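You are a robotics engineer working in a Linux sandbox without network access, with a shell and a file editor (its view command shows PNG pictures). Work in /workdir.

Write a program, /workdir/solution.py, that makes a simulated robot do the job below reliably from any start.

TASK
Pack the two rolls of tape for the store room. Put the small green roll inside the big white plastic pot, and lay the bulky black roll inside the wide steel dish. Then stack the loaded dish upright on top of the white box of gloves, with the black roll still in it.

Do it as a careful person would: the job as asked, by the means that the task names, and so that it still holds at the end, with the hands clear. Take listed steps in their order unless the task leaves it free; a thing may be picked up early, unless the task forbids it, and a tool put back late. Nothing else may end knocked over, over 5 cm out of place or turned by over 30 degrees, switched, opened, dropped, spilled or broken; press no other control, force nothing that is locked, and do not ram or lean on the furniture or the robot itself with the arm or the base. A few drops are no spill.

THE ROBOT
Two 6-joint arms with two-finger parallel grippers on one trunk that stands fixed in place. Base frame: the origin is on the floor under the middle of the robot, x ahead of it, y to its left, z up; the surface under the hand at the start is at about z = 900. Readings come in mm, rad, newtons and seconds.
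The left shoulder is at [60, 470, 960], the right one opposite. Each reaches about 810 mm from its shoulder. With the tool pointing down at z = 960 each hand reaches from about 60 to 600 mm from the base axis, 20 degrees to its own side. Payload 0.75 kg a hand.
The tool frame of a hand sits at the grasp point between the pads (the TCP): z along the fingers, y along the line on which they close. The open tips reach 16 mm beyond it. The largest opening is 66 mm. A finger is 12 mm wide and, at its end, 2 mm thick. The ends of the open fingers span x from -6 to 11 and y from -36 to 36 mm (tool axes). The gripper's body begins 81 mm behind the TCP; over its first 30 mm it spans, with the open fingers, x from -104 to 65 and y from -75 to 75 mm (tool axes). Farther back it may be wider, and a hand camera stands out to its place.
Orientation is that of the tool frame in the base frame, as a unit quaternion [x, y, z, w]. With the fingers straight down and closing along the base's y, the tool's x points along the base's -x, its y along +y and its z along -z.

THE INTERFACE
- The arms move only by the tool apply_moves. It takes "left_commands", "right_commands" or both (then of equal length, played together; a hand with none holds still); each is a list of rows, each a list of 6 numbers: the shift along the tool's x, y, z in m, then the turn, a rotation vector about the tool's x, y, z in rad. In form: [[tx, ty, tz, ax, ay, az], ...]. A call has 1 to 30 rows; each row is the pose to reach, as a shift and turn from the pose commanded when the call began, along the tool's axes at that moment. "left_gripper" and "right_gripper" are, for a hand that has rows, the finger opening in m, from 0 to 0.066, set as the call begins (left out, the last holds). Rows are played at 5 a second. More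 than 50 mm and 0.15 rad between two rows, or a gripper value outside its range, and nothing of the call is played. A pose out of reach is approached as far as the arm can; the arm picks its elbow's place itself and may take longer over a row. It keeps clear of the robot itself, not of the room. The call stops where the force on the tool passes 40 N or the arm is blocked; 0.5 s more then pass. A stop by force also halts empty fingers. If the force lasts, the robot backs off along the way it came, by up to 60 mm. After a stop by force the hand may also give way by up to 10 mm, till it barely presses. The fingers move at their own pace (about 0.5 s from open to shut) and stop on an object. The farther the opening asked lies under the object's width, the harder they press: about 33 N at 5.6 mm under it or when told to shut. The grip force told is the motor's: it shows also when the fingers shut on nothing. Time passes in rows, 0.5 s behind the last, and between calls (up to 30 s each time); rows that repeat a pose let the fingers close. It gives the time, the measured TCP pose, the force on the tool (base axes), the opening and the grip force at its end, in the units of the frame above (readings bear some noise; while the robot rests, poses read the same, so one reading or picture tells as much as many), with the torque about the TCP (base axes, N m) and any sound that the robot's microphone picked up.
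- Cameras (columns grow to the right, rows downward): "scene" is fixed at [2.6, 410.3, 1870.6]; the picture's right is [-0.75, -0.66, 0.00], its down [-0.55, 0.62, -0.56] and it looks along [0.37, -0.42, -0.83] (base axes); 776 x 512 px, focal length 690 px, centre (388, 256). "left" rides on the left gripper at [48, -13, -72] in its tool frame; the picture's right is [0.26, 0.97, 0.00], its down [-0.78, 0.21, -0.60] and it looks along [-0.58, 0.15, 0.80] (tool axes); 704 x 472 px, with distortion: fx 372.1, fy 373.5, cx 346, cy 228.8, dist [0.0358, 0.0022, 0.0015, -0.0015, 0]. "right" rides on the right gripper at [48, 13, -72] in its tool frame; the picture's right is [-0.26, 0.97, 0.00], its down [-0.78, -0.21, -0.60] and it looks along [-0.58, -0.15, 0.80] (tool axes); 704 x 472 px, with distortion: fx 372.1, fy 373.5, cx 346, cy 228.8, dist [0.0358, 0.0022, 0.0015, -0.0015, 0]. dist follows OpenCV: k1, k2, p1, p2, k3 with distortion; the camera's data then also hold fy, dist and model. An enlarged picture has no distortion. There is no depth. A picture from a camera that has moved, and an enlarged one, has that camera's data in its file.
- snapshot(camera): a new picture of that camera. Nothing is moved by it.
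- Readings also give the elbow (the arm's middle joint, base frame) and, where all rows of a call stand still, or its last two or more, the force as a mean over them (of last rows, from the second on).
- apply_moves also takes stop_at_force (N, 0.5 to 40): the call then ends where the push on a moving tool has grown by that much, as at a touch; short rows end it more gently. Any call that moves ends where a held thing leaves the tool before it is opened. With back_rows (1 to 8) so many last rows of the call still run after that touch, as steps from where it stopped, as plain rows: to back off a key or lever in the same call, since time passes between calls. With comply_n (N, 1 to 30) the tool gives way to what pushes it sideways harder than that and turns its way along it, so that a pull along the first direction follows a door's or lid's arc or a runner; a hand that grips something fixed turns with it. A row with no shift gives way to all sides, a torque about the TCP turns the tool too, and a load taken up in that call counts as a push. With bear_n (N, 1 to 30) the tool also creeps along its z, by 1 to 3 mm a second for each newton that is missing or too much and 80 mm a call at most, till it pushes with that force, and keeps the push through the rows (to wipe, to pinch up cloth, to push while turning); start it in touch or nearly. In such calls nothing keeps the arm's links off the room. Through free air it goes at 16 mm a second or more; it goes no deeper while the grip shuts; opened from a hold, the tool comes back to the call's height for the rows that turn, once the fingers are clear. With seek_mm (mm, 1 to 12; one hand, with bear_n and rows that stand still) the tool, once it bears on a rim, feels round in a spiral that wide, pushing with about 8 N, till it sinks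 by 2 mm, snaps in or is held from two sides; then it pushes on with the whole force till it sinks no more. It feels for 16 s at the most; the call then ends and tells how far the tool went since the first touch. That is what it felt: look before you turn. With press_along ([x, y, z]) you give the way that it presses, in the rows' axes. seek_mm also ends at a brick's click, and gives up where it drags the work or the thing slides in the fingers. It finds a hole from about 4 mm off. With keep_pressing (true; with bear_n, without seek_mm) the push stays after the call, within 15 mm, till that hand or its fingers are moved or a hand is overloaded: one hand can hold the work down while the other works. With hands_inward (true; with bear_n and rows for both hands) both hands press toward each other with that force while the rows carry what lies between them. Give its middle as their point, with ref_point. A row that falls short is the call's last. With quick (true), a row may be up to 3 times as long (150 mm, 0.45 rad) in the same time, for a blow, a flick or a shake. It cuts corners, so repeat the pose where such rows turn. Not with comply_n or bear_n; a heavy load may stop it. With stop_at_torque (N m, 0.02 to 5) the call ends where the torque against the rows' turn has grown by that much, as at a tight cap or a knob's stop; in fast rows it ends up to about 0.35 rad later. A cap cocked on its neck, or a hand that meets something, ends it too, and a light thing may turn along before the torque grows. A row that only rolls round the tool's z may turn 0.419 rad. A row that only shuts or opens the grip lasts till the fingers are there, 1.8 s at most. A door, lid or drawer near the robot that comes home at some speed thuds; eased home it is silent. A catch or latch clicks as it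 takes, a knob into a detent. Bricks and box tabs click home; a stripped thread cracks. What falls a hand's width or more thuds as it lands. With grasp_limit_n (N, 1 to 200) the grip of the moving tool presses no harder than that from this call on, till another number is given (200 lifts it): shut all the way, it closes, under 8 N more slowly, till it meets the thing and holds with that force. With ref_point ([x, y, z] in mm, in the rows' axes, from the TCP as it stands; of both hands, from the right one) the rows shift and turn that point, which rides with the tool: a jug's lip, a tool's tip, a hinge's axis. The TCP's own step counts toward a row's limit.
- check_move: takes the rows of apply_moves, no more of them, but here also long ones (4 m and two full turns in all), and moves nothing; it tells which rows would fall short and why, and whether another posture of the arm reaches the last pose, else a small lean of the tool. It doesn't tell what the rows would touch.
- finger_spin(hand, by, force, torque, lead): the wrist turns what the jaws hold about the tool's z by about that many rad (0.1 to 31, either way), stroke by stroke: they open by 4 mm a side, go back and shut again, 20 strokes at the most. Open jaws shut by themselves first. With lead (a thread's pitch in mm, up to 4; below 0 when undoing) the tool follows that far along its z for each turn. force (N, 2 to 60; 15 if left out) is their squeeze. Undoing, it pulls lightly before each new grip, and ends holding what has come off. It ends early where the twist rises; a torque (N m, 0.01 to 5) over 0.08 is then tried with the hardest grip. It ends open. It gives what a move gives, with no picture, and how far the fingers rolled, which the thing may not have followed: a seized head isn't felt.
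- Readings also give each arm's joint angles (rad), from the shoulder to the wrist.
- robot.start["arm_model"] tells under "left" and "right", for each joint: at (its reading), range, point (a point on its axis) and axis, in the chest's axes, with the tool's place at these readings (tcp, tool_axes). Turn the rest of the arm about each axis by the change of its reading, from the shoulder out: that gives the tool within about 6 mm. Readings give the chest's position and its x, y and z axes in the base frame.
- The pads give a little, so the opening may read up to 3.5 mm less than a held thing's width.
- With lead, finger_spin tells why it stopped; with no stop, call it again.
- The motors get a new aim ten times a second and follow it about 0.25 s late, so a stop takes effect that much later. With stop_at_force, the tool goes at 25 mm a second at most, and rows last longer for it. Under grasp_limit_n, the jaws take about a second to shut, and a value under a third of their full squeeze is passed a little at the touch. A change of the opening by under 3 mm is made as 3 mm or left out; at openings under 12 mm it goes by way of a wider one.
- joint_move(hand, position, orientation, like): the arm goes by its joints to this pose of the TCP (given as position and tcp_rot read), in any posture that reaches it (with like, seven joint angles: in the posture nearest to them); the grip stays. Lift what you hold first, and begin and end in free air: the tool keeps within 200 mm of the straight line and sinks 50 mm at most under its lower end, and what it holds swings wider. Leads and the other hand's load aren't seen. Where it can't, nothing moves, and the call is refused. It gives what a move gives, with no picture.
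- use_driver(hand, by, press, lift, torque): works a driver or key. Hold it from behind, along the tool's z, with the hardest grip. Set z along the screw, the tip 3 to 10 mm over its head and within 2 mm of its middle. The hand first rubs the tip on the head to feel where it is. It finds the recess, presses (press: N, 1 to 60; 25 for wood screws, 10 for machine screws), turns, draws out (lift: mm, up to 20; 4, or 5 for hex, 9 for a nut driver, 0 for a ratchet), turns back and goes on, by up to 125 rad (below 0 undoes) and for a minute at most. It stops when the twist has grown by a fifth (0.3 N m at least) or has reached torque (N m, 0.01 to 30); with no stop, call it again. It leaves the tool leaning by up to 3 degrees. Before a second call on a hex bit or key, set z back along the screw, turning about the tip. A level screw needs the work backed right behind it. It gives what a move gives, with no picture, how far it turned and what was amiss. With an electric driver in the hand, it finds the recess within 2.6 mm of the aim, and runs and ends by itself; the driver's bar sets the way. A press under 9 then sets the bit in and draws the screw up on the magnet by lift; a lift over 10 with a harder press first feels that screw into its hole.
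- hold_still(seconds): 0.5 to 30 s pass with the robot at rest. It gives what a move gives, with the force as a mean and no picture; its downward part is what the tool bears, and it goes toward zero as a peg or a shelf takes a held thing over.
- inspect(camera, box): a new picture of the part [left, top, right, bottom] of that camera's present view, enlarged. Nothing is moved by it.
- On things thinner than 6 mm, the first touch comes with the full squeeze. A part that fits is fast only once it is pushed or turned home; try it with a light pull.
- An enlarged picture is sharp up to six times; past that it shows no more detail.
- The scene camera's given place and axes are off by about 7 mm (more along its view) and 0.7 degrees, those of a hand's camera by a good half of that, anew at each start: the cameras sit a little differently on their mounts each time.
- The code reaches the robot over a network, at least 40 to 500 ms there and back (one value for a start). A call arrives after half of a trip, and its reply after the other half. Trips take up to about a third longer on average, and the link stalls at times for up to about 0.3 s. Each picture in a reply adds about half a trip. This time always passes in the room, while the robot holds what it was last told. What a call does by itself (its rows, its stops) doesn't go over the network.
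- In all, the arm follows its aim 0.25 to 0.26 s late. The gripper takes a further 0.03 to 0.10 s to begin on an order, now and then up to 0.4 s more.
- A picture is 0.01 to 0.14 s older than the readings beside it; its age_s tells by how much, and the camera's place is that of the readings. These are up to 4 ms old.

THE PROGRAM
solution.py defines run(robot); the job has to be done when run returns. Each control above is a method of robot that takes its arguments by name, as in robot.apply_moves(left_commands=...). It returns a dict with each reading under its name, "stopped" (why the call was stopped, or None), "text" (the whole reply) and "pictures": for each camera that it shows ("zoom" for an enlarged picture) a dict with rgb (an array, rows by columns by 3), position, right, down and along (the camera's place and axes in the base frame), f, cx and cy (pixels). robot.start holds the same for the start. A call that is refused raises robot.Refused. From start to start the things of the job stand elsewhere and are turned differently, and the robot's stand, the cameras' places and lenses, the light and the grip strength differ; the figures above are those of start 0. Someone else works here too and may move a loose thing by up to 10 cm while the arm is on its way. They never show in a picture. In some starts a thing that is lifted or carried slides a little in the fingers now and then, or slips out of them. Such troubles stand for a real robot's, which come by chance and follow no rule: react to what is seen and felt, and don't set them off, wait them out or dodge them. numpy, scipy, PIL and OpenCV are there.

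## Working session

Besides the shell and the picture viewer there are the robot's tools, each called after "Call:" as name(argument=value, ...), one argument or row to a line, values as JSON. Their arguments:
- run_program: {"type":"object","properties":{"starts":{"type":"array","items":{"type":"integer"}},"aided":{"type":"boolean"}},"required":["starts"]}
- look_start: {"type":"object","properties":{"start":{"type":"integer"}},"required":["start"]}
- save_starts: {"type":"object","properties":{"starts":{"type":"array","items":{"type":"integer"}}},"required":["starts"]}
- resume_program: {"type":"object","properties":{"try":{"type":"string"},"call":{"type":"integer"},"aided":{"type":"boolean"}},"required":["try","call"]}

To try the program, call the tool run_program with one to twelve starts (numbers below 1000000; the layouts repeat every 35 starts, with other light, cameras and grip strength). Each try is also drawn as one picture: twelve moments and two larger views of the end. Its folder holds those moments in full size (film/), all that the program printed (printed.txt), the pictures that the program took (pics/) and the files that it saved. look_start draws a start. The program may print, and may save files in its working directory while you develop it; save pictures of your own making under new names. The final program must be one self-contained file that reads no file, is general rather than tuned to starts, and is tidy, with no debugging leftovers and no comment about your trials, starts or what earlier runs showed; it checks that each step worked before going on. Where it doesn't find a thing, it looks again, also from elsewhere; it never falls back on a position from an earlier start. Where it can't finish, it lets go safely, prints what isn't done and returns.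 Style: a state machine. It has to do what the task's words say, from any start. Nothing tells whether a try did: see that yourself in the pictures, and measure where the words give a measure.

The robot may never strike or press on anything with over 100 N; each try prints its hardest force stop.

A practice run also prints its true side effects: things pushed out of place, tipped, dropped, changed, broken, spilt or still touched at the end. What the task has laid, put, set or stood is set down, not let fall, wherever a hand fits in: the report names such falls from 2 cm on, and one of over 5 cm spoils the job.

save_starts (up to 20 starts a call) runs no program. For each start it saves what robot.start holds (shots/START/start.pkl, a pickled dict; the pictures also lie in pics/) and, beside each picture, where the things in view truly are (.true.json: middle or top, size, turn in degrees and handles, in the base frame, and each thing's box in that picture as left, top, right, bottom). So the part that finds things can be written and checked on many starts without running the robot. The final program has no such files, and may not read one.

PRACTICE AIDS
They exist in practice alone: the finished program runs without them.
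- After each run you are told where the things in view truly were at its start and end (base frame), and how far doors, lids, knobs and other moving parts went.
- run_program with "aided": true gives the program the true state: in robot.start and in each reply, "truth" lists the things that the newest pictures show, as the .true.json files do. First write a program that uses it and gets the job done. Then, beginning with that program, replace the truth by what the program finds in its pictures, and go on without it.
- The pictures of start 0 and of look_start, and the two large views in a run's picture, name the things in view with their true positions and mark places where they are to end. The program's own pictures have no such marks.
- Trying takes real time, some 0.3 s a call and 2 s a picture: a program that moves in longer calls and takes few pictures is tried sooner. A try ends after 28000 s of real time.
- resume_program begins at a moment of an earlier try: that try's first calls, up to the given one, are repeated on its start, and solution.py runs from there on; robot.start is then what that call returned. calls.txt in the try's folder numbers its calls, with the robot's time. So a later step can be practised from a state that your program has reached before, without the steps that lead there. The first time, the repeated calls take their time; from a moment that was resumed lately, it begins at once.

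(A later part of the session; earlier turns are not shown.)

Call:
run_program(
  starts=[4202,4203,4204,4206,4207,4208,4211,4214,4226,4227,4229,4230],
)

```text
start 4202: the program ran to its end; ended at 261 s after 164 calls; force stops 0; side effects: none; picture: runs/028_start4202/film.png
truly, at the start (base frame, mm): insulating tape middle [435.0, 306.0, 909.0], turned 162.0 degrees; waste water pot middle [289.0, 227.0, 965.0], turned 8.0 degrees; duct tape middle [315.0, -313.0, 924.0], turned -7.0 degrees; parts dish top [311.0, -38.0, 914.0], turned -32.0 degrees; steel parts dish middle [311.0, -38.0, 921.0], turned -32.0 degrees; box of nitrile gloves middle [540.0, 70.0, 933.0], turned -90.0 degrees; coarse filter middle [565.0, -455.0, 950.0], turned -99.0 degrees; beaker middle [550.0, 400.0, 947.0], turned -90.0 degrees; absolute filter middle [545.0, -360.0, 950.0], turned -86.0 degrees; salt pot middle [570.0, 510.0, 930.0], turned -90.0 degrees; weighing dish middle [530.0, 615.0, 912.0], turned -90.0 degrees; clogged filter middle [570.0, -270.0, 950.0], turned -77.0 degrees; memory card middle [530.0, -180.0, 902.0], turned -78.0 degrees; flask of salt water middle [690.0, 390.0, 972.0], turned -90.0 degrees
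truly, at the end (base frame, mm): insulating tape middle [283.0, 212.0, 913.0], turned 136.0 degrees; waste water pot middle [289.0, 227.0, 965.0], turned 8.0 degrees; duct tape middle [536.0, 71.0, 1004.0], turned 42.0 degrees; parts dish top [533.0, 72.0, 980.0], turned -18.0 degrees; steel parts dish middle [533.0, 72.0, 987.0], turned -18.0 degrees; box of nitrile gloves middle [541.0, 69.0, 933.0], turned -90.0 degrees; coarse filter middle [565.0, -455.0, 950.0], turned -99.0 degrees; absolute filter middle [545.0, -360.0, 950.0], turned -86.0 degrees; beaker middle [550.0, 400.0, 947.0], turned -90.0 degrees; salt pot middle [570.0, 510.0, 930.0], turned -90.0 degrees; weighing dish middle [530.0, 615.0, 912.0], turned -90.0 degrees; clogged filter middle [570.0, -270.0, 950.0], turned -77.0 degrees
truly, parts that move: lab balance tare button slides from 0 (shut) to 2 (open) mm: -0 at the start, -0 to -0 on the way, -0 at the end; generator switch turns from -12 (shut) to 12 (open) degrees: -12 at the start, -12 to -12 on the way, -12 at the end; generator head turns from 0 (shut) to 100 (open) degrees: -0 at the start, -0 to -0 on the way, -0 at the end; top drawer slides from 0 (shut) to 475 (open) mm: 0 at the start, 0 to 0 on the way, 0 at the end; fan speed dial turns from -120 (shut) to 120 (open) degrees: -120 at the start, -120 to -120 on the way, -120 at the end; second drawer slides from 0 (shut) to 475 (open) mm: 0 at the start, 0 to 0 on the way, 0 at the end; fan switch turns from -12 (shut) to 12 (open) degrees: -12 at the start, -12 to -12 on the way, -12 at the end
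While putting the green roll inside the pot: the green roll is no longer under the hand.
All done.

start 4203: the program ran to its end; ended at 245 s after 171 calls; force stops 0; side effects: none; picture: runs/028_start4203/film.png
truly, at the start (base frame, mm): insulating tape middle [457.0, 373.0, 909.0], turned -62.0 degrees; waste water pot middle [303.0, 209.0, 965.0], turned -26.0 degrees; duct tape middle [304.0, -313.0, 924.0], turned -96.0 degrees; parts dish top [355.0, -65.0, 914.0], turned 42.0 degrees; steel parts dish middle [355.0, -65.0, 921.0], turned 42.0 degrees; box of nitrile gloves middle [540.0, 70.0, 933.0], turned -90.0 degrees; coarse filter middle [565.0, -455.0, 950.0], turned -99.0 degrees; beaker middle [550.0, 400.0, 947.0], turned -90.0 degrees; absolute filter middle [545.0, -360.0, 950.0], turned -86.0 degrees; salt pot middle [570.0, 510.0, 930.0], turned -90.0 degrees; weighing dish middle [530.0, 615.0, 912.0], turned -90.0 degrees; clogged filter middle [570.0, -270.0, 950.0], turned -77.0 degrees; memory card middle [530.0, -180.0, 902.0], turned -78.0 degrees; flask of salt water middle [690.0, 390.0, 972.0], turned -90.0 degrees
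truly, at the end (base frame, mm): insulating tape middle [289.0, 206.0, 913.0], turned -110.0 degrees; waste water pot middle [303.0, 209.0, 965.0], turned -26.0 degrees; duct tape middle [529.0, 62.0, 1004.0], turned -74.0 degrees; parts dish top [529.0, 66.0, 980.0], turned 48.0 degrees; steel parts dish middle [529.0, 66.0, 987.0], turned 48.0 degrees; box of nitrile gloves middle [539.0, 71.0, 933.0], turned -90.0 degrees; coarse filter middle [565.0, -455.0, 950.0], turned -99.0 degrees; absolute filter middle [545.0, -360.0, 950.0], turned -86.0 degrees; weighing dish middle [530.0, 615.0, 912.0], turned -90.0 degrees; clogged filter middle [570.0, -270.0, 950.0], turned -77.0 degrees; salt pot middle [570.0, 510.0, 930.0], turned -90.0 degrees
truly, parts that move: cleaner spray trigger turns from 0 (shut) to 20 (open) degrees: -0 at the start, -0 to -0 on the way, -0 at the end; lab balance tare button slides from 0 (shut) to 2 (open) mm: -0 at the start, -0 to -0 on the way, -0 at the end; generator switch turns from -12 (shut) to 12 (open) degrees: -12 at the start, -12 to -12 on the way, -12 at the end; generator head turns from 0 (shut) to 100 (open) degrees: -0 at the start, -0 to -0 on the way, -0 at the end; top drawer slides from 0 (shut) to 475 (open) mm: 0 at the start, 0 to 0 on the way, 0 at the end; fan speed dial turns from -120 (shut) to 120 (open) degrees: -120 at the start, -120 to -120 on the way, -120 at the end; fan switch turns from -12 (shut) to 12 (open) degrees: -12 at the start, -12 to -12 on the way, -12 at the end; second drawer slides from 0 (shut) to 475 (open) mm: 0 at the start, 0 to 0 on the way, 0 at the end
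While putting the green roll inside the pot: the green roll is no longer under the hand.
All done.

start 4204: the program ran to its end; ended at 283 s after 179 calls; force stops 0; side effects: none; picture: runs/028_start4204/film.png
truly, at the start (base frame, mm): insulating tape middle [609.0, 161.0, 909.0], turned -177.0 degrees; waste water pot middle [354.0, 132.0, 965.0], turned -168.0 degrees; duct tape middle [333.0, -289.0, 924.0], turned -162.0 degrees; parts dish top [367.0, -104.0, 914.0], turned 93.0 degrees; steel parts dish middle [367.0, -104.0, 921.0], turned 93.0 degrees; box of nitrile gloves middle [540.0, -30.0, 933.0], turned -90.0 degrees; absolute filter middle [545.0, -460.0, 950.0], turned -86.0 degrees; weighing dish middle [530.0, 515.0, 912.0], turned -90.0 degrees; coarse filter middle [565.0, -555.0, 950.0], turned -99.0 degrees; clogged filter middle [570.0, -370.0, 950.0], turned -77.0 degrees; salt pot middle [570.0, 410.0, 930.0], turned -90.0 degrees; beaker middle [550.0, 300.0, 947.0], turned -90.0 degrees; spare jar middle [430.0, 750.0, 939.0], turned -90.0 degrees; memory card middle [530.0, -280.0, 902.0], turned -78.0 degrees; stirring spoon middle [590.0, 660.0, 907.0], turned -83.0 degrees
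truly, at the end (base frame, mm): insulating tape middle [348.0, 150.0, 913.0], turned -170.0 degrees; waste water pot middle [354.0, 132.0, 965.0], turned -168.0 degrees; duct tape middle [536.0, -43.0, 1004.0], turned -168.0 degrees; parts dish top [536.0, -43.0, 980.0], turned 71.0 degrees; steel parts dish middle [536.0, -43.0, 987.0], turned 71.0 degrees; box of nitrile gloves middle [538.0, -34.0, 933.0], turned -90.0 degrees; weighing dish middle [530.0, 515.0, 912.0], turned -90.0 degrees; salt pot middle [570.0, 410.0, 930.0], turned -90.0 degrees; spare jar middle [430.0, 750.0, 939.0], turned -90.0 degrees; beaker middle [550.0, 300.0, 947.0], turned -90.0 degrees; coarse filter middle [565.0, -555.0, 950.0], turned -99.0 degrees; absolute filter middle [545.0, -460.0, 950.0], turned -86.0 degrees; stirring spoon middle [590.0, 660.0, 907.0], turned -83.0 degrees
truly, parts that move: cleaner spray trigger turns from 0 (shut) to 20 (open) degrees: -0 at the start, -0 to -0 on the way, -0 at the end; generator switch turns from -12 (shut) to 12 (open) degrees: -12 at the start, -12 to -12 on the way, -12 at the end; generator head turns from 0 (shut) to 100 (open) degrees: -0 at the start, -0 to -0 on the way, -0 at the end; lab balance tare button slides from 0 (shut) to 2 (open) mm: -0 at the start, -0 to -0 on the way, -0 at the end; lab balance side door slides from 0 (shut) to 108 (open) mm: 0 at the start, 0 to 0 on the way, 0 at the end; top drawer slides from 0 (shut) to 475 (open) mm: 0 at the start, 0 to 0 on the way, 0 at the end; fan switch turns from -12 (shut) to 12 (open) degrees: -12 at the start, -12 to -12 on the way, -12 at the end; second drawer slides from 0 (shut) to 475 (open) mm: 0 at the start, 0 to 0 on the way, 0 at the end
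While stacking the loaded dish on the box of gloves: the box of gloves is no longer where it was.
All done.

start 4206: the program ran to its end; ended at 237 s after 145 calls; force stops 0; side effects: none; picture: runs/028_start4206/film.png
truly, at the start (base frame, mm): insulating tape middle [453.0, 320.0, 909.0], turned -52.0 degrees; waste water pot middle [347.0, 104.0, 965.0], turned 5.0 degrees; duct tape middle [362.0, -282.0, 924.0], turned -35.0 degrees; parts dish top [305.0, -68.0, 914.0], turned -8.0 degrees; steel parts dish middle [305.0, -68.0, 921.0], turned -8.0 degrees; box of nitrile gloves middle [568.0, 85.0, 933.0], turned -83.0 degrees; absolute filter middle [545.0, -410.0, 950.0], turned -86.0 degrees; coarse filter middle [565.0, -505.0, 950.0], turned -99.0 degrees; weighing dish middle [530.0, 565.0, 912.0], turned -90.0 degrees; beaker middle [550.0, 350.0, 947.0], turned -90.0 degrees; salt pot middle [570.0, 460.0, 930.0], turned -90.0 degrees; clogged filter middle [570.0, -320.0, 950.0], turned -77.0 degrees; spare jar middle [430.0, 800.0, 939.0], turned -90.0 degrees; memory card middle [530.0, -230.0, 902.0], turned -78.0 degrees; stirring spoon middle [590.0, 710.0, 907.0], turned -83.0 degrees
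truly, at the end (base frame, mm): insulating tape middle [347.0, 91.0, 913.0], turned -85.0 degrees; waste water pot middle [347.0, 104.0, 965.0], turned 6.0 degrees; duct tape middle [575.0, 87.0, 1004.0], turned -18.0 degrees; parts dish top [573.0, 87.0, 980.0], turned -21.0 degrees; steel parts dish middle [573.0, 87.0, 987.0], turned -21.0 degrees; box of nitrile gloves middle [568.0, 85.0, 933.0], turned -83.0 degrees; absolute filter middle [545.0, -410.0, 950.0], turned -86.0 degrees; coarse filter middle [565.0, -505.0, 950.0], turned -99.0 degrees; weighing dish middle [530.0, 565.0, 912.0], turned -90.0 degrees; beaker middle [550.0, 350.0, 947.0], turned -90.0 degrees; salt pot middle [570.0, 460.0, 930.0], turned -90.0 degrees; clogged filter middle [570.0, -320.0, 950.0], turned -77.0 degrees; memory card middle [530.0, -230.0, 902.0], turned -78.0 degrees
truly, parts that move: lab balance tare button slides from 0 (shut) to 2 (open) mm: -0 at the start, -0 to -0 on the way, -0 at the end; generator switch turns from -12 (shut) to 12 (open) degrees: -12 at the start, -12 to -12 on the way, -12 at the end; generator head turns from 0 (shut) to 100 (open) degrees: -0 at the start, -0 to -0 on the way, -0 at the end; top drawer slides from 0 (shut) to 475 (open) mm: 0 at the start, 0 to 0 on the way, 0 at the end; fan speed dial turns from -120 (shut) to 120 (open) degrees: -120 at the start, -120 to -120 on the way, -120 at the end; second drawer slides from 0 (shut) to 475 (open) mm: 0 at the start, 0 to 0 on the way, 0 at the end
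All done.

start 4207: the program ran to its end; ended at 260 s after 148 calls; force stops 0; side effects: none; picture: runs/028_start4207/film.png
truly, at the start (base frame, mm): insulating tape middle [408.0, 299.0, 909.0], turned 132.0 degrees; waste water pot middle [376.0, 159.0, 965.0], turned 154.0 degrees; duct tape middle [398.0, -273.0, 924.0], turned 166.0 degrees; parts dish top [357.0, -79.0, 914.0], turned 34.0 degrees; steel parts dish middle [357.0, -79.0, 921.0], turned 34.0 degrees; box of nitrile gloves middle [540.0, 70.0, 933.0], turned -90.0 degrees; coarse filter middle [565.0, -455.0, 950.0], turned -99.0 degrees; beaker middle [550.0, 400.0, 947.0], turned -90.0 degrees; absolute filter middle [545.0, -360.0, 950.0], turned -86.0 degrees; salt pot middle [570.0, 510.0, 930.0], turned -90.0 degrees; weighing dish middle [530.0, 615.0, 912.0], turned -90.0 degrees; clogged filter middle [570.0, -270.0, 950.0], turned -77.0 degrees; memory card middle [530.0, -180.0, 902.0], turned -78.0 degrees; flask of salt water middle [690.0, 390.0, 972.0], turned -90.0 degrees
truly, at the end (base frame, mm): insulating tape middle [335.0, 67.0, 913.0], turned 102.0 degrees; waste water pot middle [329.0, 81.0, 965.0], turned 152.0 degrees; duct tape middle [537.0, 67.0, 1004.0], turned 151.0 degrees; parts dish top [537.0, 71.0, 980.0], turned 9.0 degrees; steel parts dish middle [537.0, 71.0, 987.0], turned 9.0 degrees; box of nitrile gloves middle [540.0, 70.0, 933.0], turned -90.0 degrees; coarse filter middle [565.0, -455.0, 950.0], turned -99.0 degrees; absolute filter middle [545.0, -360.0, 950.0], turned -86.0 degrees; clogged filter middle [570.0, -270.0, 950.0], turned -77.0 degrees; salt pot middle [570.0, 510.0, 930.0], turned -90.0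 degrees
truly, parts that move: generator switch turns from -12 (shut) to 12 (open) degrees: -12 at the start, -12 to -12 on the way, -12 at the end; generator head turns from 0 (shut) to 100 (open) degrees: -0 at the start, -0 to -0 on the way, -0 at the end; top drawer slides from 0 (shut) to 475 (open) mm: 0 at the start, 0 to 0 on the way, 0 at the end; second drawer slides from 0 (shut) to 475 (open) mm: 0 at the start, 0 to 0 on the way, 0 at the end; fan speed dial turns from -120 (shut) to 120 (open) degrees: -120 at the start, -120 to -120 on the way, -120 at the end; fan switch turns from -12 (shut) to 12 (open) degrees: -12 at the start, -12 to -12 on the way, -12 at the end
All done.

start 4208: the program ran to its end; ended at 380 s after 214 calls; force stops 0; side effects: none; picture: runs/028_start4208/film.png
truly, at the start (base frame, mm): insulating tape middle [613.0, 255.0, 909.0], turned 115.0 degrees; waste water pot middle [391.0, 271.0, 965.0], turned 44.0 degrees; duct tape middle [377.0, -301.0, 924.0], turned -14.0 degrees; parts dish top [416.0, 56.0, 914.0], turned 176.0 degrees; steel parts dish middle [416.0, 56.0, 921.0], turned 176.0 degrees; box of nitrile gloves middle [640.0, 70.0, 933.0], turned -90.0 degrees; absolute filter middle [645.0, -360.0, 950.0], turned -86.0 degrees; coarse filter middle [665.0, -455.0, 950.0], turned -99.0 degrees
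truly, at the end (base frame, mm): waste water pot middle [390.0, 272.0, 965.0], turned 44.0 degrees; duct tape middle [643.0, 90.0, 1004.0], turned 167.0 degrees; steel parts dish middle [643.0, 91.0, 987.0], turned -112.0 degrees; box of nitrile gloves middle [639.0, 71.0, 933.0], turned -90.0 degrees; beaker middle [650.0, 400.0, 947.0], turned -90.0 degrees; weighing dish middle [630.0, 615.0, 912.0], turned -90.0 degrees; salt pot middle [670.0, 510.0, 930.0], turned -90.0 degrees
truly, parts that move: generator switch turns from -12 (shut) to 12 (open) degrees: -12 at the start, -12 to -12 on the way, -12 at the end; cleaner spray trigger turns from 0 (shut) to 20 (open) degrees: -0 at the start, -0 to -0 on the way, -0 at the end; generator head turns from 0 (shut) to 100 (open) degrees: -0 at the start, -0 to -0 on the way, -0 at the end; top drawer slides from 0 (shut) to 475 (open) mm: 0 at the start, 0 to 0 on the way, 0 at the end; fan speed dial turns from -120 (shut) to 120 (open) degrees: -120 at the start, -120 to -120 on the way, -120 at the end; second drawer slides from 0 (shut) to 475 (open) mm: 0 at the start, 0 to 0 on the way, 0 at the end; fan switch turns from -12 (shut) to 12 (open) degrees: -12 at the start, -12 to -12 on the way, -12 at the end
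While laying the black roll inside the dish: the dish is not seen under the hand.
All done.

start 4211: the program ran to its end; ended at 264 s after 150 calls; force stops 0; side effects: none; picture: runs/028_start4211/film.png
truly, at the start (base frame, mm): insulating tape middle [432.0, 294.0, 909.0], turned -88.0 degrees; waste water pot middle [289.0, 177.0, 965.0], turned -149.0 degrees; duct tape middle [352.0, -286.0, 924.0], turned 92.0 degrees; parts dish top [303.0, -61.0, 914.0], turned -155.0 degrees; steel parts dish middle [303.0, -61.0, 921.0], turned -155.0 degrees; box of nitrile gloves middle [529.0, 56.0, 933.0], turned 92.0 degrees; absolute filter middle [545.0, -410.0, 950.0], turned -86.0 degrees; coarse filter middle [565.0, -505.0, 950.0], turned -99.0 degrees; clogged filter middle [570.0, -320.0, 950.0], turned -77.0 degrees; memory card middle [530.0, -230.0, 902.0], turned -78.0 degrees
truly, at the end (base frame, mm): insulating tape middle [286.0, 161.0, 913.0], turned -121.0 degrees; waste water pot middle [289.0, 177.0, 965.0], turned -149.0 degrees; duct tape middle [534.0, 67.0, 1004.0], turned 104.0 degrees; parts dish top [535.0, 70.0, 980.0], turned -180.0 degrees; steel parts dish middle [535.0, 70.0, 987.0], turned -180.0 degrees; box of nitrile gloves middle [529.0, 56.0, 933.0], turned 92.0 degrees; absolute filter middle [545.0, -410.0, 950.0], turned -86.0 degrees; coarse filter middle [565.0, -505.0, 950.0], turned -99.0 degrees; clogged filter middle [570.0, -320.0, 950.0], turned -77.0 degrees; memory card middle [530.0, -230.0, 902.0], turned -78.0 degrees
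truly, parts that move: generator head turns from 0 (shut) to 100 (open) degrees: -0 at the start, -0 to -0 on the way, -0 at the end; generator switch turns from -12 (shut) to 12 (open) degrees: -12 at the start, -12 to -12 on the way, -12 at the end; fan speed dial turns from -120 (shut) to 120 (open) degrees: -120 at the start, -120 to -120 on the way, -120 at the end; fan switch turns from -12 (shut) to 12 (open) degrees: -12 at the start, -12 to -12 on the way, -12 at the end
All done.

start 4214: the program ran to its end; ended at 334 s after 175 calls; force stops 0; side effects: none; picture: runs/028_start4214/film.png
truly, at the start (base frame, mm): insulating tape middle [470.0, 308.0, 909.0], turned 153.0 degrees; waste water pot middle [284.0, 230.0, 965.0], turned -157.0 degrees; duct tape middle [337.0, -267.0, 924.0], turned 110.0 degrees; parts dish top [326.0, -19.0, 914.0], turned 155.0 degrees; steel parts dish middle [326.0, -19.0, 921.0], turned 155.0 degrees; box of nitrile gloves middle [540.0, 70.0, 933.0], turned -90.0 degrees; coarse filter middle [565.0, -455.0, 950.0], turned -99.0 degrees; beaker middle [550.0, 400.0, 947.0], turned -90.0 degrees; absolute filter middle [545.0, -360.0, 950.0], turned -86.0 degrees; salt pot middle [570.0, 510.0, 930.0], turned -90.0 degrees; weighing dish middle [530.0, 615.0, 912.0], turned -90.0 degrees; clogged filter middle [570.0, -270.0, 950.0], turned -77.0 degrees
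truly, at the end (base frame, mm): waste water pot middle [285.0, 229.0, 965.0], turned -157.0 degrees; duct tape middle [530.0, 60.0, 1004.0], turned 133.0 degrees; steel parts dish middle [532.0, 63.0, 987.0], turned 148.0 degrees; box of nitrile gloves middle [540.0, 69.0, 933.0], turned -90.0 degrees; coarse filter middle [565.0, -455.0, 950.0], turned -99.0 degrees; absolute filter middle [545.0, -360.0, 950.0], turned -86.0 degrees; clogged filter middle [570.0, -270.0, 950.0], turned -77.0 degrees
truly, parts that move: lab balance tare button slides from 0 (shut) to 2 (open) mm: -0 at the start, -0 to -0 on the way, -0 at the end; generator switch turns from -12 (shut) to 12 (open) degrees: -12 at the start, -12 to -12 on the way, -12 at the end; generator head turns from 0 (shut) to 100 (open) degrees: -0 at the start, -0 to -0 on the way, -0 at the end; top drawer slides from 0 (shut) to 475 (open) mm: 0 at the start, 0 to 0 on the way, 0 at the end; fan switch turns from -12 (shut) to 12 (open) degrees: -12 at the start, -12 to -12 on the way, -12 at the end; fan speed dial turns from -120 (shut) to 120 (open) degrees: -120 at the start, -120 to -120 on the way, -120 at the end; second drawer slides from 0 (shut) to 475 (open) mm: 0 at the start, 0 to 0 on the way, 0 at the end
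While putting the green roll inside the pot: the green roll is no longer under the hand.
All done.

start 4226: the program ran to its end; ended at 241 s after 146 calls; force stops 0; side effects: none; picture: runs/028_start4226/film.png
truly, at the start (base frame, mm): insulating tape middle [399.0, 147.0, 909.0], turned 138.0 degrees; waste water pot middle [385.0, 20.0, 965.0], turned 4.0 degrees; duct tape middle [379.0, -448.0, 924.0], turned 53.0 degrees; parts dish top [313.0, -179.0, 914.0], turned 133.0 degrees; steel parts dish middle [313.0, -179.0, 921.0], turned 133.0 degrees; box of nitrile gloves middle [552.0, -18.0, 933.0], turned -75.0 degrees; spare jar middle [430.0, 650.0, 939.0], turned -90.0 degrees; weighing dish middle [530.0, 415.0, 912.0], turned -90.0 degrees; salt pot middle [570.0, 310.0, 930.0], turned -90.0 degrees; stirring spoon middle [590.0, 560.0, 907.0], turned -83.0 degrees; ink pad middle [350.0, 800.0, 908.0], turned -90.0 degrees; beaker middle [550.0, 200.0, 947.0], turned -90.0 degrees; memory card middle [530.0, -380.0, 902.0], turned -78.0 degrees
truly, at the end (base frame, mm): insulating tape middle [399.0, 16.0, 913.0], turned -162.0 degrees; waste water pot middle [382.0, 21.0, 965.0], turned 3.0 degrees; duct tape middle [552.0, -37.0, 1004.0], turned 98.0 degrees; parts dish top [550.0, -40.0, 980.0], turned 135.0 degrees; steel parts dish middle [550.0, -40.0, 987.0], turned 135.0 degrees; box of nitrile gloves middle [552.0, -17.0, 933.0], turned -75.0 degrees; weighing dish middle [530.0, 415.0, 912.0], turned -90.0 degrees; absolute filter middle [545.0, -560.0, 950.0], turned -86.0 degrees; coarse filter middle [565.0, -655.0, 950.0], turned -99.0 degrees; stirring spoon middle [590.0, 560.0, 907.0],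 turned -83.0 degrees; salt pot middle [570.0, 310.0, 930.0], turned -90.0 degrees; clogged filter middle [570.0, -470.0, 950.0], turned -77.0 degrees; beaker middle [550.0, 200.0, 947.0], turned -90.0 degrees
truly, parts that move: generator switch turns from -12 (shut) to 12 (open) degrees: -12 at the start, -12 to -12 on the way, -12 at the end; cleaner spray trigger turns from 0 (shut) to 20 (open) degrees: -0 at the start, -0 to -0 on the way, -0 at the end; lab balance tare button slides from 0 (shut) to 2 (open) mm: -0 at the start, -0 to -0 on the way, -0 at the end; generator head turns from 0 (shut) to 100 (open) degrees: -0 at the start, -0 to -0 on the way, -0 at the end; top drawer slides from 0 (shut) to 475 (open) mm: 0 at the start, 0 to 0 on the way, 0 at the end; fan switch turns from -12 (shut) to 12 (open) degrees: -12 at the start, -12 to -12 on the way, -12 at the end; fan speed dial turns from -120 (shut) to 120 (open) degrees: -120 at the start, -120 to -120 on the way, -120 at the end; second drawer slides from 0 (shut) to 475 (open) mm: 0 at the start, 0 to 0 on the way, 0 at the end
All done.

start 4227: the program ran to its end; ended at 365 s after 184 calls; force stops 0; side effects: none; picture: runs/028_start4227/film.png
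truly, at the start (base frame, mm): insulating tape middle [434.0, 250.0, 909.0], turned 76.0 degrees; waste water pot middle [364.0, 64.0, 965.0], turned 32.0 degrees; duct tape middle [397.0, -344.0, 924.0], turned 38.0 degrees; parts dish top [298.0, -150.0, 914.0], turned 116.0 degrees; steel parts dish middle [298.0, -150.0, 921.0], turned 116.0 degrees; box of nitrile gloves middle [532.0, -57.0, 933.0], turned 89.0 degrees; absolute filter middle [545.0, -460.0, 950.0], turned -86.0 degrees; weighing dish middle [530.0, 515.0, 912.0], turned -90.0 degrees; coarse filter middle [565.0, -555.0, 950.0], turned -99.0 degrees; clogged filter middle [570.0, -370.0, 950.0], turned -77.0 degrees; salt pot middle [570.0, 410.0, 930.0], turned -90.0 degrees; beaker middle [550.0, 300.0, 947.0], turned -90.0 degrees; spare jar middle [430.0, 750.0, 939.0], turned -90.0 degrees; memory card middle [530.0, -280.0, 902.0], turned -78.0 degrees; stirring spoon middle [590.0, 660.0, 907.0], turned -83.0 degrees
truly, at the end (base frame, mm): insulating tape middle [380.0, 60.0, 913.0], turned 62.0 degrees; waste water pot middle [364.0, 64.0, 965.0], turned 32.0 degrees; duct tape middle [546.0, -54.0, 1004.0], turned 57.0 degrees; parts dish top [546.0, -56.0, 980.0], turned 101.0 degrees; steel parts dish middle [546.0, -56.0, 987.0], turned 101.0 degrees; box of nitrile gloves middle [533.0, -56.0, 933.0], turned 89.0 degrees; absolute filter middle [545.0, -460.0, 950.0], turned -86.0 degrees; coarse filter middle [565.0, -555.0, 950.0], turned -99.0 degrees; clogged filter middle [570.0, -370.0, 950.0], turned -77.0 degrees; beaker middle [550.0, 300.0, 947.0], turned -90.0 degrees; memory card middle [530.0, -280.0, 902.0], turned -78.0 degrees
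truly, parts that move: generator switch turns from -12 (shut) to 12 (open) degrees: -12 at the start, -12 to -12 on the way, -12 at the end; generator head turns from 0 (shut) to 100 (open) degrees: -0 at the start, -0 to -0 on the way, -0 at the end; fan speed dial turns from -120 (shut) to 120 (open) degrees: -120 at the start, -120 to -120 on the way, -120 at the end; fan switch turns from -12 (shut) to 12 (open) degrees: -12 at the start, -12 to -12 on the way, -12 at the end; cleaner spray trigger turns from 0 (shut) to 20 (open) degrees: -0 at the start, -0 to -0 on the way, -0 at the end
While putting the green roll inside the pot: the green roll is no longer under the hand.
All done.

start 4229: the program ran to its end; ended at 339 s after 192 calls; force stops 0; side effects: none; picture: runs/028_start4229/film.png
truly, at the start (base frame, mm): insulating tape middle [509.0, 252.0, 909.0], turned 24.0 degrees; waste water pot middle [346.0, 197.0, 965.0], turned 134.0 degrees; duct tape middle [394.0, -181.0, 924.0], turned -87.0 degrees; parts dish top [402.0, -6.0, 914.0], turned 175.0 degrees; steel parts dish middle [402.0, -6.0, 921.0], turned 175.0 degrees; box of nitrile gloves middle [568.0, 0.0, 933.0], turned -90.0 degrees; beaker middle [600.0, 400.0, 947.0], turned -90.0 degrees; absolute filter middle [595.0, -360.0, 950.0], turned -86.0 degrees; coarse filter middle [615.0, -455.0, 950.0], turned -99.0 degrees; salt pot middle [620.0, 510.0, 930.0], turned -90.0 degrees; weighing dish middle [580.0, 615.0, 912.0], turned -90.0 degrees; clogged filter middle [620.0, -270.0, 950.0], turned -77.0 degrees
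truly, at the end (base frame, mm): insulating tape middle [333.0, 191.0, 913.0], turned 9.0 degrees; waste water pot middle [346.0, 198.0, 965.0], turned 134.0 degrees; duct tape middle [562.0, -5.0, 1004.0], turned -102.0 degrees; parts dish top [560.0, -3.0, 980.0], turned 145.0 degrees; steel parts dish middle [560.0, -3.0, 987.0], turned 145.0 degrees; box of nitrile gloves middle [566.0, -1.0, 933.0], turned -90.0 degrees; coarse filter middle [615.0, -455.0, 950.0], turned -99.0 degrees; absolute filter middle [595.0, -360.0, 950.0], turned -86.0 degrees; beaker middle [600.0, 400.0, 947.0], turned -90.0 degrees; salt pot middle [620.0, 510.0, 930.0], turned -90.0 degrees; weighing dish middle [580.0, 615.0, 912.0], turned -90.0 degrees; clogged filter middle [620.0, -270.0, 950.0], turned -77.0 degrees
truly, parts that move: generator switch turns from -12 (shut) to 12 (open) degrees: -12 at the start, -12 to -12 on the way, -12 at the end; generator head turns from 0 (shut) to 100 (open) degrees: -0 at the start, -0 to -0 on the way, -0 at the end; cleaner spray trigger turns from 0 (shut) to 20 (open) degrees: -0 at the start, -0 to -0 on the way, -0 at the end; top drawer slides from 0 (shut) to 475 (open) mm: 0 at the start, 0 to 0 on the way, 0 at the end; fan speed dial turns from -120 (shut) to 120 (open) degrees: -120 at the start, -120 to -120 on the way, -120 at the end; second drawer slides from 0 (shut) to 475 (open) mm: 0 at the start, 0 to 0 on the way, 0 at the end; fan switch turns from -12 (shut) to 12 (open) degrees: -12 at the start, -12 to -12 on the way, -12 at the end
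While stacking the loaded dish on the box of gloves: the right arm was stopped: stopped in row 5 (right hand): the held thing left the tool; the commanded pose is now the measured one.
All done.

start 4230: the program ran to its end; ended at 818 s after 398 calls; force stops 0; side effects: none; picture: runs/028_start4230/film.png
truly, at the start (base frame, mm): insulating tape middle [388.0, 360.0, 909.0], turned 19.0 degrees; waste water pot middle [348.0, 199.0, 965.0], turned -126.0 degrees; duct tape middle [384.0, -182.0, 924.0], turned 131.0 degrees; parts dish top [390.0, 20.0, 914.0], turned -90.0 degrees; steel parts dish middle [390.0, 20.0, 921.0], turned -90.0 degrees; box of nitrile gloves middle [540.0, 120.0, 933.0], turned -90.0 degrees; coarse filter middle [565.0, -405.0, 950.0], turned -99.0 degrees; absolute filter middle [545.0, -310.0, 950.0], turned -86.0 degrees; clogged filter middle [570.0, -220.0, 950.0], turned -77.0 degrees
truly, at the end (base frame, mm): insulating tape middle [388.0, 360.0, 909.0], turned 19.0 degrees; waste water pot middle [348.0, 199.0, 965.0], turned -126.0 degrees; duct tape middle [537.0, 116.0, 1004.0], turned -146.0 degrees; parts dish top [537.0, 116.0, 980.0], turned -125.0 degrees; steel parts dish middle [537.0, 116.0, 987.0], turned -125.0 degrees; box of nitrile gloves middle [540.0, 120.0, 933.0], turned -90.0 degrees; beaker middle [550.0, 450.0, 947.0], turned -90.0 degrees; coarse filter middle [565.0, -405.0, 950.0], turned -99.0 degrees; absolute filter middle [545.0, -310.0, 950.0], turned -86.0 degrees; salt pot middle [570.0, 560.0, 930.0], turned -90.0 degrees; weighing dish middle [530.0, 665.0, 912.0], turned -90.0 degrees; clogged filter middle [570.0, -220.0, 950.0], turned -77.0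 degrees
truly, parts that move: generator switch turns from -12 (shut) to 12 (open) degrees: -12 at the start, -12 to -12 on the way, -12 at the end; generator head turns from 0 (shut) to 100 (open) degrees: -0 at the start, -0 to -0 on the way, -0 at the end; cleaner spray trigger turns from 0 (shut) to 20 (open) degrees: -0 at the start, -0 to -0 on the way, -0 at the end; fan switch turns from -12 (shut) to 12 (open) degrees: -12 at the start, -12 to -12 on the way, -12 at the end; fan speed dial turns from -120 (shut) to 120 (open) degrees: -120 at the start, -120 to -120 on the way, -120 at the end; lab balance tare button slides from 0 (shut) to 2 (open) mm: -0 at the start, -0 to -0 on the way, -0 at the end; top drawer slides from 0 (shut) to 475 (open) mm: 0 at the start, 0 to 0 on the way, 0 at the end; second drawer slides from 0 (shut) to 475 (open) mm: 0 at the start, 0 to 0 on the way, 0 at the end
While putting the green roll inside the pot: a thing is nowhere to be seen.
While putting the green roll inside the pot: a thing is nowhere to be seen.
While putting the green roll inside the pot: a thing is nowhere to be seen.
While laying the black roll inside the dish: the black roll is no longer under the hand.
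While laying the black roll inside the dish: the black roll has not come to rest at the height expected.
While laying the black roll inside the dish: the black roll has not come to rest at the height expected.
While laying the black roll inside the dish: the right arm was stopped: stopped in row 10 (right hand): the held thing left the tool; the commanded pose is now the measured one.
While laying the black roll inside the dish: the right arm was stopped: stopped in row 5 (right hand): the held thing left the tool; the commanded pose is now the measured one.
Not done: putting the green roll inside the pot.
```

```bash
cd /workdir && cut -c1-210 runs/028_start4230/trace.txt | grep -v "glass\|shift" | head -150; ls runs/028_start4230/pics/*.png | head -50 | xargs -n1 basename | tr '\n' ' '
```

```text
[0] t0 SURVEY green roll left 
   scene black roll [ 378.8 -183.3  900. ] tilt0.0 q0.88 o0.88 s0.94 
   [4] zoom dish [ 580.3 -260.1  900. ] tilt0.0 q0.37 o0.37 s1.00
   [5] zoom dish [382.2  17.8 900. ] tilt0.0 q0.66 o0.81 s0.35
   [6] zoom dish [ 573.8 -397.4  900. ] tilt0.0 q0.39 o0.39 s1.00
   scene dish [382.2  17.8 900. ] tilt0.0 q0.66 o0.81 s0.35 
   scene box of gloves [527.1 124.2 900. ] tilt0.0 q0.78 o0.78 s0.75 
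   [8] zoom pot [707.2 167.6 900. ] tilt0.0 q0.20 o0.20 s1.00
   [8] search pot none
   [8] search green roll none
[8] t4 SEARCH green roll left 
   [10] hand green roll [380.8 362.7 894.9] tilt1.0 q0.96 o0.96 s1.00 near [378. 360. 900.] 
   [10] hand pot [343.1 198.8 897.5] tilt1.2 q0.90 o0.90 s0.36 near [343. 200. 900.] 
   [10] hand pot [576.9 177.7 877.4] tilt10.3 q0.42 o0.42 s0.90 near [575. 200. 900.] 
   [10] hand pot [747.1 159.4 891.7] tilt2.4 q0.42 o0.42 s1.00 near [739. 164. 900.] 
   [12] hand pot [752.3 160.6 885.8] tilt5.5 q0.44 o0.44 s1.00 near [724. 164. 900.] 
   [12] hand pot [652.4 -74.  877.7] tilt3.6 q0.53 o0.62 s0.15 near [632. -57. 900.] 
   [12] hand pot [559.  191.8 908.9] tilt3.3 q0.48 o0.48 s0.37 near [566. 200. 900.] 
   [14] hand pot [564.1 -65.4 869.4] tilt5.6 q0.42 o0.42 s1.00 near [602. -80. 900.] 
   [14] hand pot [349.1  65.7 897.7] tilt13.1 q0.69 o0.69 s0.36 near [334.  39. 900.] 
   [14] hand pot [ 633.1 -454.4  862.3] tilt4.4 q0.45 o0.45 s0.77 near [ 673. -500.  900.] 
   [16] hand pot [596.7  92.6 911.6] tilt8.4 q0.48 o0.48 s0.52 near [596. 107. 900.] 
   [16] hand pot [705.3 147.5 903. ] tilt1.4 q0.45 o0.49 s0.50 near [706. 131. 900.] 
   [16] hand pot [624.1 -78.  897.1] tilt2.3 q0.42 o0.46 s0.40 near [626. -77. 900.] 
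   [18] hand pot [579.8 629.1 902. ] tilt7.9 q0.40 o0.40 s0.51 near [593. 611. 900.] 
   [18] hand pot [728.1 419.7 892.6] tilt6.5 q0.37 o0.37 s1.00 near [715. 426. 900.] 
   [18] hand pot [824.  189.4 934.1] tilt7.6 q0.59 o0.59 s0.23 near [766. 226. 900.] 
   [20] hand pot [606.3 596.9 897.7] tilt5.0 q0.33 o0.33 s0.94 near [599. 605. 900.] 
   [20] hand pot [551.9 230.3 921.4] tilt8.6 q0.55 o0.55 s0.24 near [575. 238. 900.] 
   [20] hand pot [499.8 426.6 903.4] tilt5.1 q0.40 o0.40 s0.26 near [486. 432. 900.] 
   [23] hand pot [ 328.8 -238.9  872.8] tilt16.4 q0.40 o0.54 s0.43 near [ 334. -220.  900.] 
   [23] hand pot [ 757.2 -441.2  907.4] tilt2.6 q0.37 o0.37 s1.00 near [ 772. -441.  900.] 
   [23] hand pot [361.  -62.6 884.1] tilt6.0 q0.74 o0.74 s0.27 near [348. -57. 900.] 
   [25] hand pot [ 627.8 -131.6  906.9] tilt1.8 q0.38 o0.40 s0.60 near [ 634. -131.  900.] 
   [25] hand pot [690.6  -6.5 924.9] tilt6.3 q0.46 o0.46 s0.64 near [676.  -6. 900.] 
   [25] hand pot [ 735.2 -318.4  917.4] tilt6.4 q0.36 o0.36 s0.75 near [ 742. -322.  900.] 
   [27] hand pot [349.1 -16.  882. ] tilt6.7 q0.76 o0.76 s0.32 near [343. -24. 900.] 
   [27] hand pot [646.9 621.1 853.6] tilt6.0 q0.54 o0.54 s0.40 near [694. 581. 900.] 
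   [27] hand pot [ 678.2 -115.9  884.4] tilt2.5 q0.36 o0.46 s0.54 near [ 646. -122.  900.] 
   [29] hand pot [706.  109.1 906.2] tilt1.3 q0.52 o0.53 s0.85 near [718. 113. 900.] 
   [29] hand pot [576.   63.1 895.7] tilt7.9 q0.58 o0.58 s0.23 near [563.  71. 900.] 
   [29] hand pot [ 647.2 -133.8  896. ] tilt3.2 q0.40 o0.40 s0.56 near [ 643. -122.  900.] 
   [31] hand pot [ 776.8 -518.   885.1] tilt5.6 q0.44 o0.44 s1.00 near [ 760. -486.  900.] 
   [31] hand pot [ 634.1 -631.6  899.4] tilt4.9 q0.31 o0.31 s0.67 near [ 632. -623.  900.] 
   [31] hand pot [ 362.9 -392.3  902.4] tilt0.7 q0.20 o0.20 s0.63 near [ 363. -390.  900.] 
   [33] hand pot [ 650.4 -229.5  873. ] tilt7.0 q0.39 o0.39 s0.56 near [ 634. -229.  900.] 
   [33] hand pot [ 782.8 -519.3  885.7] tilt7.5 q0.44 o0.44 s1.00 near [ 772. -491.  900.] 
   [33] hand pot [ 565.9 -377.8  901.5] tilt4.0 q0.32 o0.32 s0.46 near [ 548. -369.  900.] 
While putting the green roll inside the pot: a thing is nowhere to be seen.
[34] t128 RECOVER green roll right 
[35] t130 SURVEY green roll right 
   [37] zoom dish [ 580.  -259.5  900. ] tilt0.0 q0.41 o0.41 s1.00
   [38] zoom dish [ 578.7 -397.1  900. ] tilt0.0 q0.44 o0.44 s1.00
   [39] search dish none
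   [40] zoom pot [716.2 159.3 900. ] tilt0.0 q0.22 o0.22 s1.00
   [40] search pot none
   [40] search green roll none
[40] t130 SEARCH green roll right 
   [42] hand pot [343.1 198.7 897. ] tilt1.5 q0.91 o0.91 s0.37 near [340. 203. 900.] 
   [42] hand pot [575.5 179.4 878.3] tilt10.1 q0.47 o0.47 s0.93 near [581. 206. 900.] 
   [42] hand pot [738.2 165.3 900.7] tilt0.5 q0.42 o0.42 s1.00 near [739. 164. 900.] 
   [44] hand pot [710.9 158.9 910.1] tilt2.8 q0.46 o0.46 s0.93 near [727. 164. 900.] 
   [44] hand pot [653.3 -66.7 876.5] tilt4.5 q0.49 o0.53 s0.15 near [632. -63. 900.] 
   [44] hand pot [560.3 188.2 913.2] tilt7.5 q0.46 o0.46 s0.34 near [566. 203. 900.] 
   [46] hand pot [584.9 -70.1 916. ] tilt3.0 q0.40 o0.40 s1.00 near [599. -77. 900.] 
   [46] hand pot [348.   65.5 892.7] tilt12.6 q0.73 o0.73 s0.37 near [334.  42. 900.] 
   [46] hand pot [ 647.3 -511.   941.7] tilt4.2 q0.53 o0.53 s0.89 near [ 670. -477.  900.] 
   [48] hand pot [607.3  91.4 905.4] tilt8.7 q0.46 o0.46 s0.53 near [593. 110. 900.] 
   [48] hand pot [715.  150.8 887.5] tilt3.7 q0.45 o0.46 s0.55 near [709. 137. 900.] 
   [48] hand pot [627.9 -79.2 894.7] tilt2.1 q0.42 o0.47 s0.40 near [626. -77. 900.] 
   [50] hand pot [602.  616.4 886.8] tilt2.3 q0.34 o0.34 s0.56 near [593. 611. 900.] 
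   [50] hand pot [726.3 447.6 936.7] tilt6.6 q0.31 o0.31 s1.00 near [712. 426. 900.] 
   [50] hand pot [803.2 191.  938.3] tilt5.2 q0.46 o0.46 s0.21 near [760. 226. 900.] 
   [52] hand pot [599.  594.6 909.2] tilt2.6 q0.29 o0.29 s0.92 near [599. 605. 900.] 
   [52] hand pot [570.8 242.9 902.1] tilt1.9 q0.49 o0.49 s0.29 near [575. 238. 900.] 
   [52] hand pot [493.2 449.3 903.3] tilt5.1 q0.45 o0.45 s0.31 near [486. 429. 900.] 
   [55] hand pot [ 318.9 -242.5  886.4] tilt18.1 q0.32 o0.43 s0.42 near [ 331. -220.  900.] 
   [55] hand pot [ 744.6 -442.1  913.2] tilt2.2 q0.39 o0.39 s1.00 near [ 772. -441.  900.] 
   [55] hand pot [350.2 -68.2 892.8] tilt5.3 q0.70 o0.73 s0.24 near [348. -57. 900.] 
   [57] hand pot [ 626.5 -133.7  911.7] tilt3.1 q0.39 o0.42 s0.60 near [ 637. -134.  900.] 
   [57] hand pot [677.7 -12.  867.2] tilt5.4 q0.45 o0.45 s0.49 near [673.  -6. 900.] 
   [57] hand pot [ 743.5 -319.6  903.7] tilt3.0 q0.34 o0.34 s0.73 near [ 742. -319.  900.] 
   [59] hand pot [347.6 -21.6 888.8] tilt7.1 q0.73 o0.73 s0.34 near [343. -24. 900.] 
   [59] hand pot [710.7 587.9 896.8] tilt3.0 q0.44 o0.44 s0.90 near [697. 578. 900.] 
   [59] hand pot [ 634.8 -118.5  910.9] tilt2.7 q0.34 o0.43 s0.55 near [ 649. -122.  900.] 
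   [61] hand pot [716.1 110.  903.8] tilt0.2 q0.52 o0.53 s0.84 near [721. 113. 900.] 
   [61] hand pot [ 641.1 -139.   900.9] tilt6.1 q0.36 o0.36 s0.65 near [ 646. -131.  900.] 
   [61] hand pot [587.4  66.5 884.6] tilt7.2 q0.59 o0.59 s0.21 near [566.  71. 900.] 
   [63] hand pot [ 768.9 -485.9  896. ] tilt1.4 q0.37 o0.37 s1.00 near [ 760. -486.  900.] 
   [63] hand pot [ 642.5 -629.2  894.7] tilt3.3 q0.33 o0.33 s0.67 near [ 632. -620.  900.] 
   [63] hand pot [ 359.1 -395.1  897. ] tilt4.7 q0.20 o0.20 s0.59 near [ 363. -390.  900.] 
   [65] hand pot [ 643.7 -230.7  891.9] tilt3.9 q0.37 o0.37 s0.55 near [ 629. -229.  900.] 
   [65] hand pot [ 789.7 -482.9  890.6] tilt3.1 q0.38 o0.38 s1.00 near [ 772. -486.  900.] 
   [65] hand pot [ 563.6 -380.3  880.9] tilt9.2 q0.29 o0.29 s0.49 near [ 554. -375.  900.] 
While putting the green roll inside the pot: a thing is nowhere to be seen.
[66] t242 RECOVER green roll right 
[67] t244 SURVEY green roll right 
   [69] zoom dish [ 579.9 -259.8  900. ] tilt0.0 q0.38 o0.38 s1.00
   [70] zoom dish [ 577.8 -398.8  900. ] tilt0.0 q0.38 o0.38 s1.00
   [71] search dish none
   [72] zoom pot [708.  166.6 900. ] tilt0.0 q0.19 o0.19 s1.00
   [72] search pot none
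   [72] search green roll none
[72] t244 SEARCH green roll right 
   [74] hand pot [343.1 198.8 896.9] tilt1.4 q0.89 o0.89 s0.37 near [343. 203. 900.] 
   [74] hand pot [574.4 183.1 882.2] tilt6.1 q0.38 o0.38 s0.89 near [584. 206. 900.] 
   [74] hand pot [737.4 161.9 901.1] tilt1.2 q0.44 o0.44 s1.00 near [739. 167. 900.] 
   [76] hand pot [743.5 161.6 893.2] tilt3.9 q0.48 o0.48 s1.00 near [727. 167. 900.] 
   [76] hand pot [647.7 -64.3 890.3] tilt4.9 q0.42 o0.42 s0.16 near [632. -63. 900.] 
   [76] hand pot [560.8 184.1 905.4] tilt5.5 q0.49 o0.49 s0.39 near [563. 203. 900.] 
   [78] hand pot [591.7 -68.3 906.4] tilt1.6 q0.44 o0.44 s1.00 near [599. -77. 900.] 
   [78] hand pot [339.9  42.7 901.4] tilt3.3 q0.69 o0.69 s0.40 near [334.  42. 900.] 
   [78] hand pot [ 701.7 -536.8  884.6] tilt1.2 q0.46 o0.46 s0.97 near [ 658. -515.  900.] 
   [80] hand pot [607.  114.8 914.7] tilt5.8 q0.43 o0.43 s0.60 near [593. 110. 900.] 
   [80] hand pot [712.5 147.4 897.1] tilt1.5 q0.45 o0.48 s0.53 near [706. 131. 900.] 
   [80] hand pot [575.1 -60.3 877.9] tilt4.2 q0.49 o0.50 s0.22 near [626. -77. 900.] 
   [82] hand pot [580.8 624.1 901.1] tilt5.5 q0.39 o0.39 s0.52 near [584. 617. 900.] 
   [82] hand pot [792.6 193.6 945.3] tilt5.0 q0.50 o0.50 s0.24 near [745. 223. 900.] 
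   [82] hand pot [732.1 425.7 889.9] tilt4.3 q0.39 o0.39 s1.00 near [715. 429. 900.] 
   [84] hand pot [570.3 244.6 906.3] tilt3.7 q0.55 o0.55 s0.28 near [572. 238. 900.] 
   [84] hand pot [608.8 606.8 875.5] tilt5.0 q0.36 o0.36 s0.91 near [599. 605. 900.] 
   [84] hand pot [495.4 452.5 900.2] tilt5.7 q0.44 o0.44 s0.29 near [486. 429. 900.] 
   [87] hand pot [ 324.7 -242.9  881.4] tilt16.6 q0.35 o0.47 s0.41 near [ 331. -217.  900.] 
   [87] hand pot [ 764.1 -452.6  904.6] tilt4.5 q0.38 o0.38 s1.00 near [ 772. -444.  900.] 
   [87] hand pot [ 556.5 -152.9  894.9] tilt3.3 q0.42 o0.42 s0.57 near [ 545. -149.  900.] 
   [89] hand pot [ 624.8 -133.2  910.9] tilt5.2 q0.41 o0.43 s0.57 near [ 634. -131.  900.] 
   [89] hand pot [673.4 -15.6 868.8] tilt4.6 q0.39 o0.39 s0.47 near [670.  -9. 900.] 
   [89] hand pot [ 734.1 -319.2  917.8] tilt6.0 q0.34 o0.34 s0.73 near [ 742. -322.  900.] 
   [91] hand pot [343.7 -22.5 892.5] tilt8.0 q0.74 o0.74 s0.33 near [343. -24. 900.] 
   [91] hand pot [666.4 546.1 906.9] tilt5.4 q0.38 o0.38 s0.87 near [700. 581. 900.] 
   [91] hand pot [ 667.  -123.7  891.3] tilt4.5 q0.33 o0.44 s0.55 near [ 649. -122.  900.] 
   [93] hand pot [717.4 108.5 904.8] tilt1.0 q0.45 o0.49 s0.84 near [721. 113. 900.] 
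   [93] hand pot [ 646.1 -136.2  897. ] tilt4.3 q0.39 o0.39 s0.63 near [ 646. -125.  900.] 
   [93] hand pot [587.   71.1 882.7] tilt5.9 q0.57 o0.57 s0.21 near [566.  71. 900.] 
   [95] hand pot [ 628.2 -618.7  901.9] tilt1.3 q0.31 o0.31 s0.67 near [ 632. -614.  900.] 
   [95] hand pot [ 768.9 -470.   895.1] tilt5.2 q0.39 o0.39 s1.00 near [ 757. -486.  900.] 
   [95] hand pot [ 321.9 -272.9  901.8] tilt6.8 q0.45 o0.51 s0.31 near [ 334. -268.  900.] 
   [97] hand pot [ 652.9 -227.7  886.9] tilt4.5 q0.36 o0.36 s0.58 near [ 632. -229.  900.] 
   [97] hand pot [ 795.9 -484.1  888.6] tilt2.4 q0.42 o0.42 s1.00 near [ 772. -491.  900.] 
   [97] hand pot [ 557.1 -384.3  908.4] tilt4.5 q0.31 o0.31 s0.43 near [ 557. -372.  900.] 
While putting the green roll inside the pot: a thing is nowhere to be seen.
[98] t354 RECOVER green roll right 
[99] t356 SURVEY green roll right 
   [101] zoom dish [ 578.8 -259.3  900. ] tilt0.0 q0.38 o0.38 s1.00
   [102] zoom dish [ 575.8 -398.   900. ] tilt0.0 q0.43 o0.43 s1.00
   [103] search dish none
   [104] zoom pot [709.1 167.5 900. ] tilt0.0 q0.16 o0.16 s1.00
   [104] search pot none
   [104] search green roll none
[104] t356 PREVIEW black roll right 
000_left.png 000_right.png 000_scene.png 002_scene.png 003_zoom.png 004_zoom.png 005_zoom.png 006_zoom.png 007_zoom.png 009_zoom.png 012_left.png 015_left.png 018_left.png 021_left.png 024_left.png 027_left.png 031_right.png 034_right.png 037_right.png 040_right.png 043_right.png 046_right.png 050_scene.png 051_zoom.png 052_zoom.png 053_zoom.png 054_zoom.png 057_left.png 059_left.png 062_left.png 065_left.png 068_left.png 070_left.png 074_right.png 076_right.png 079_right.png 082_right.png 084_right.png 087_right.png 090_scene.png 091_zoom.png 092_zoom.png 093_zoom.png 094_zoom.png 096_left.png 099_left.png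 101_left.png 104_left.png 106_left.png 109_left.png 
```

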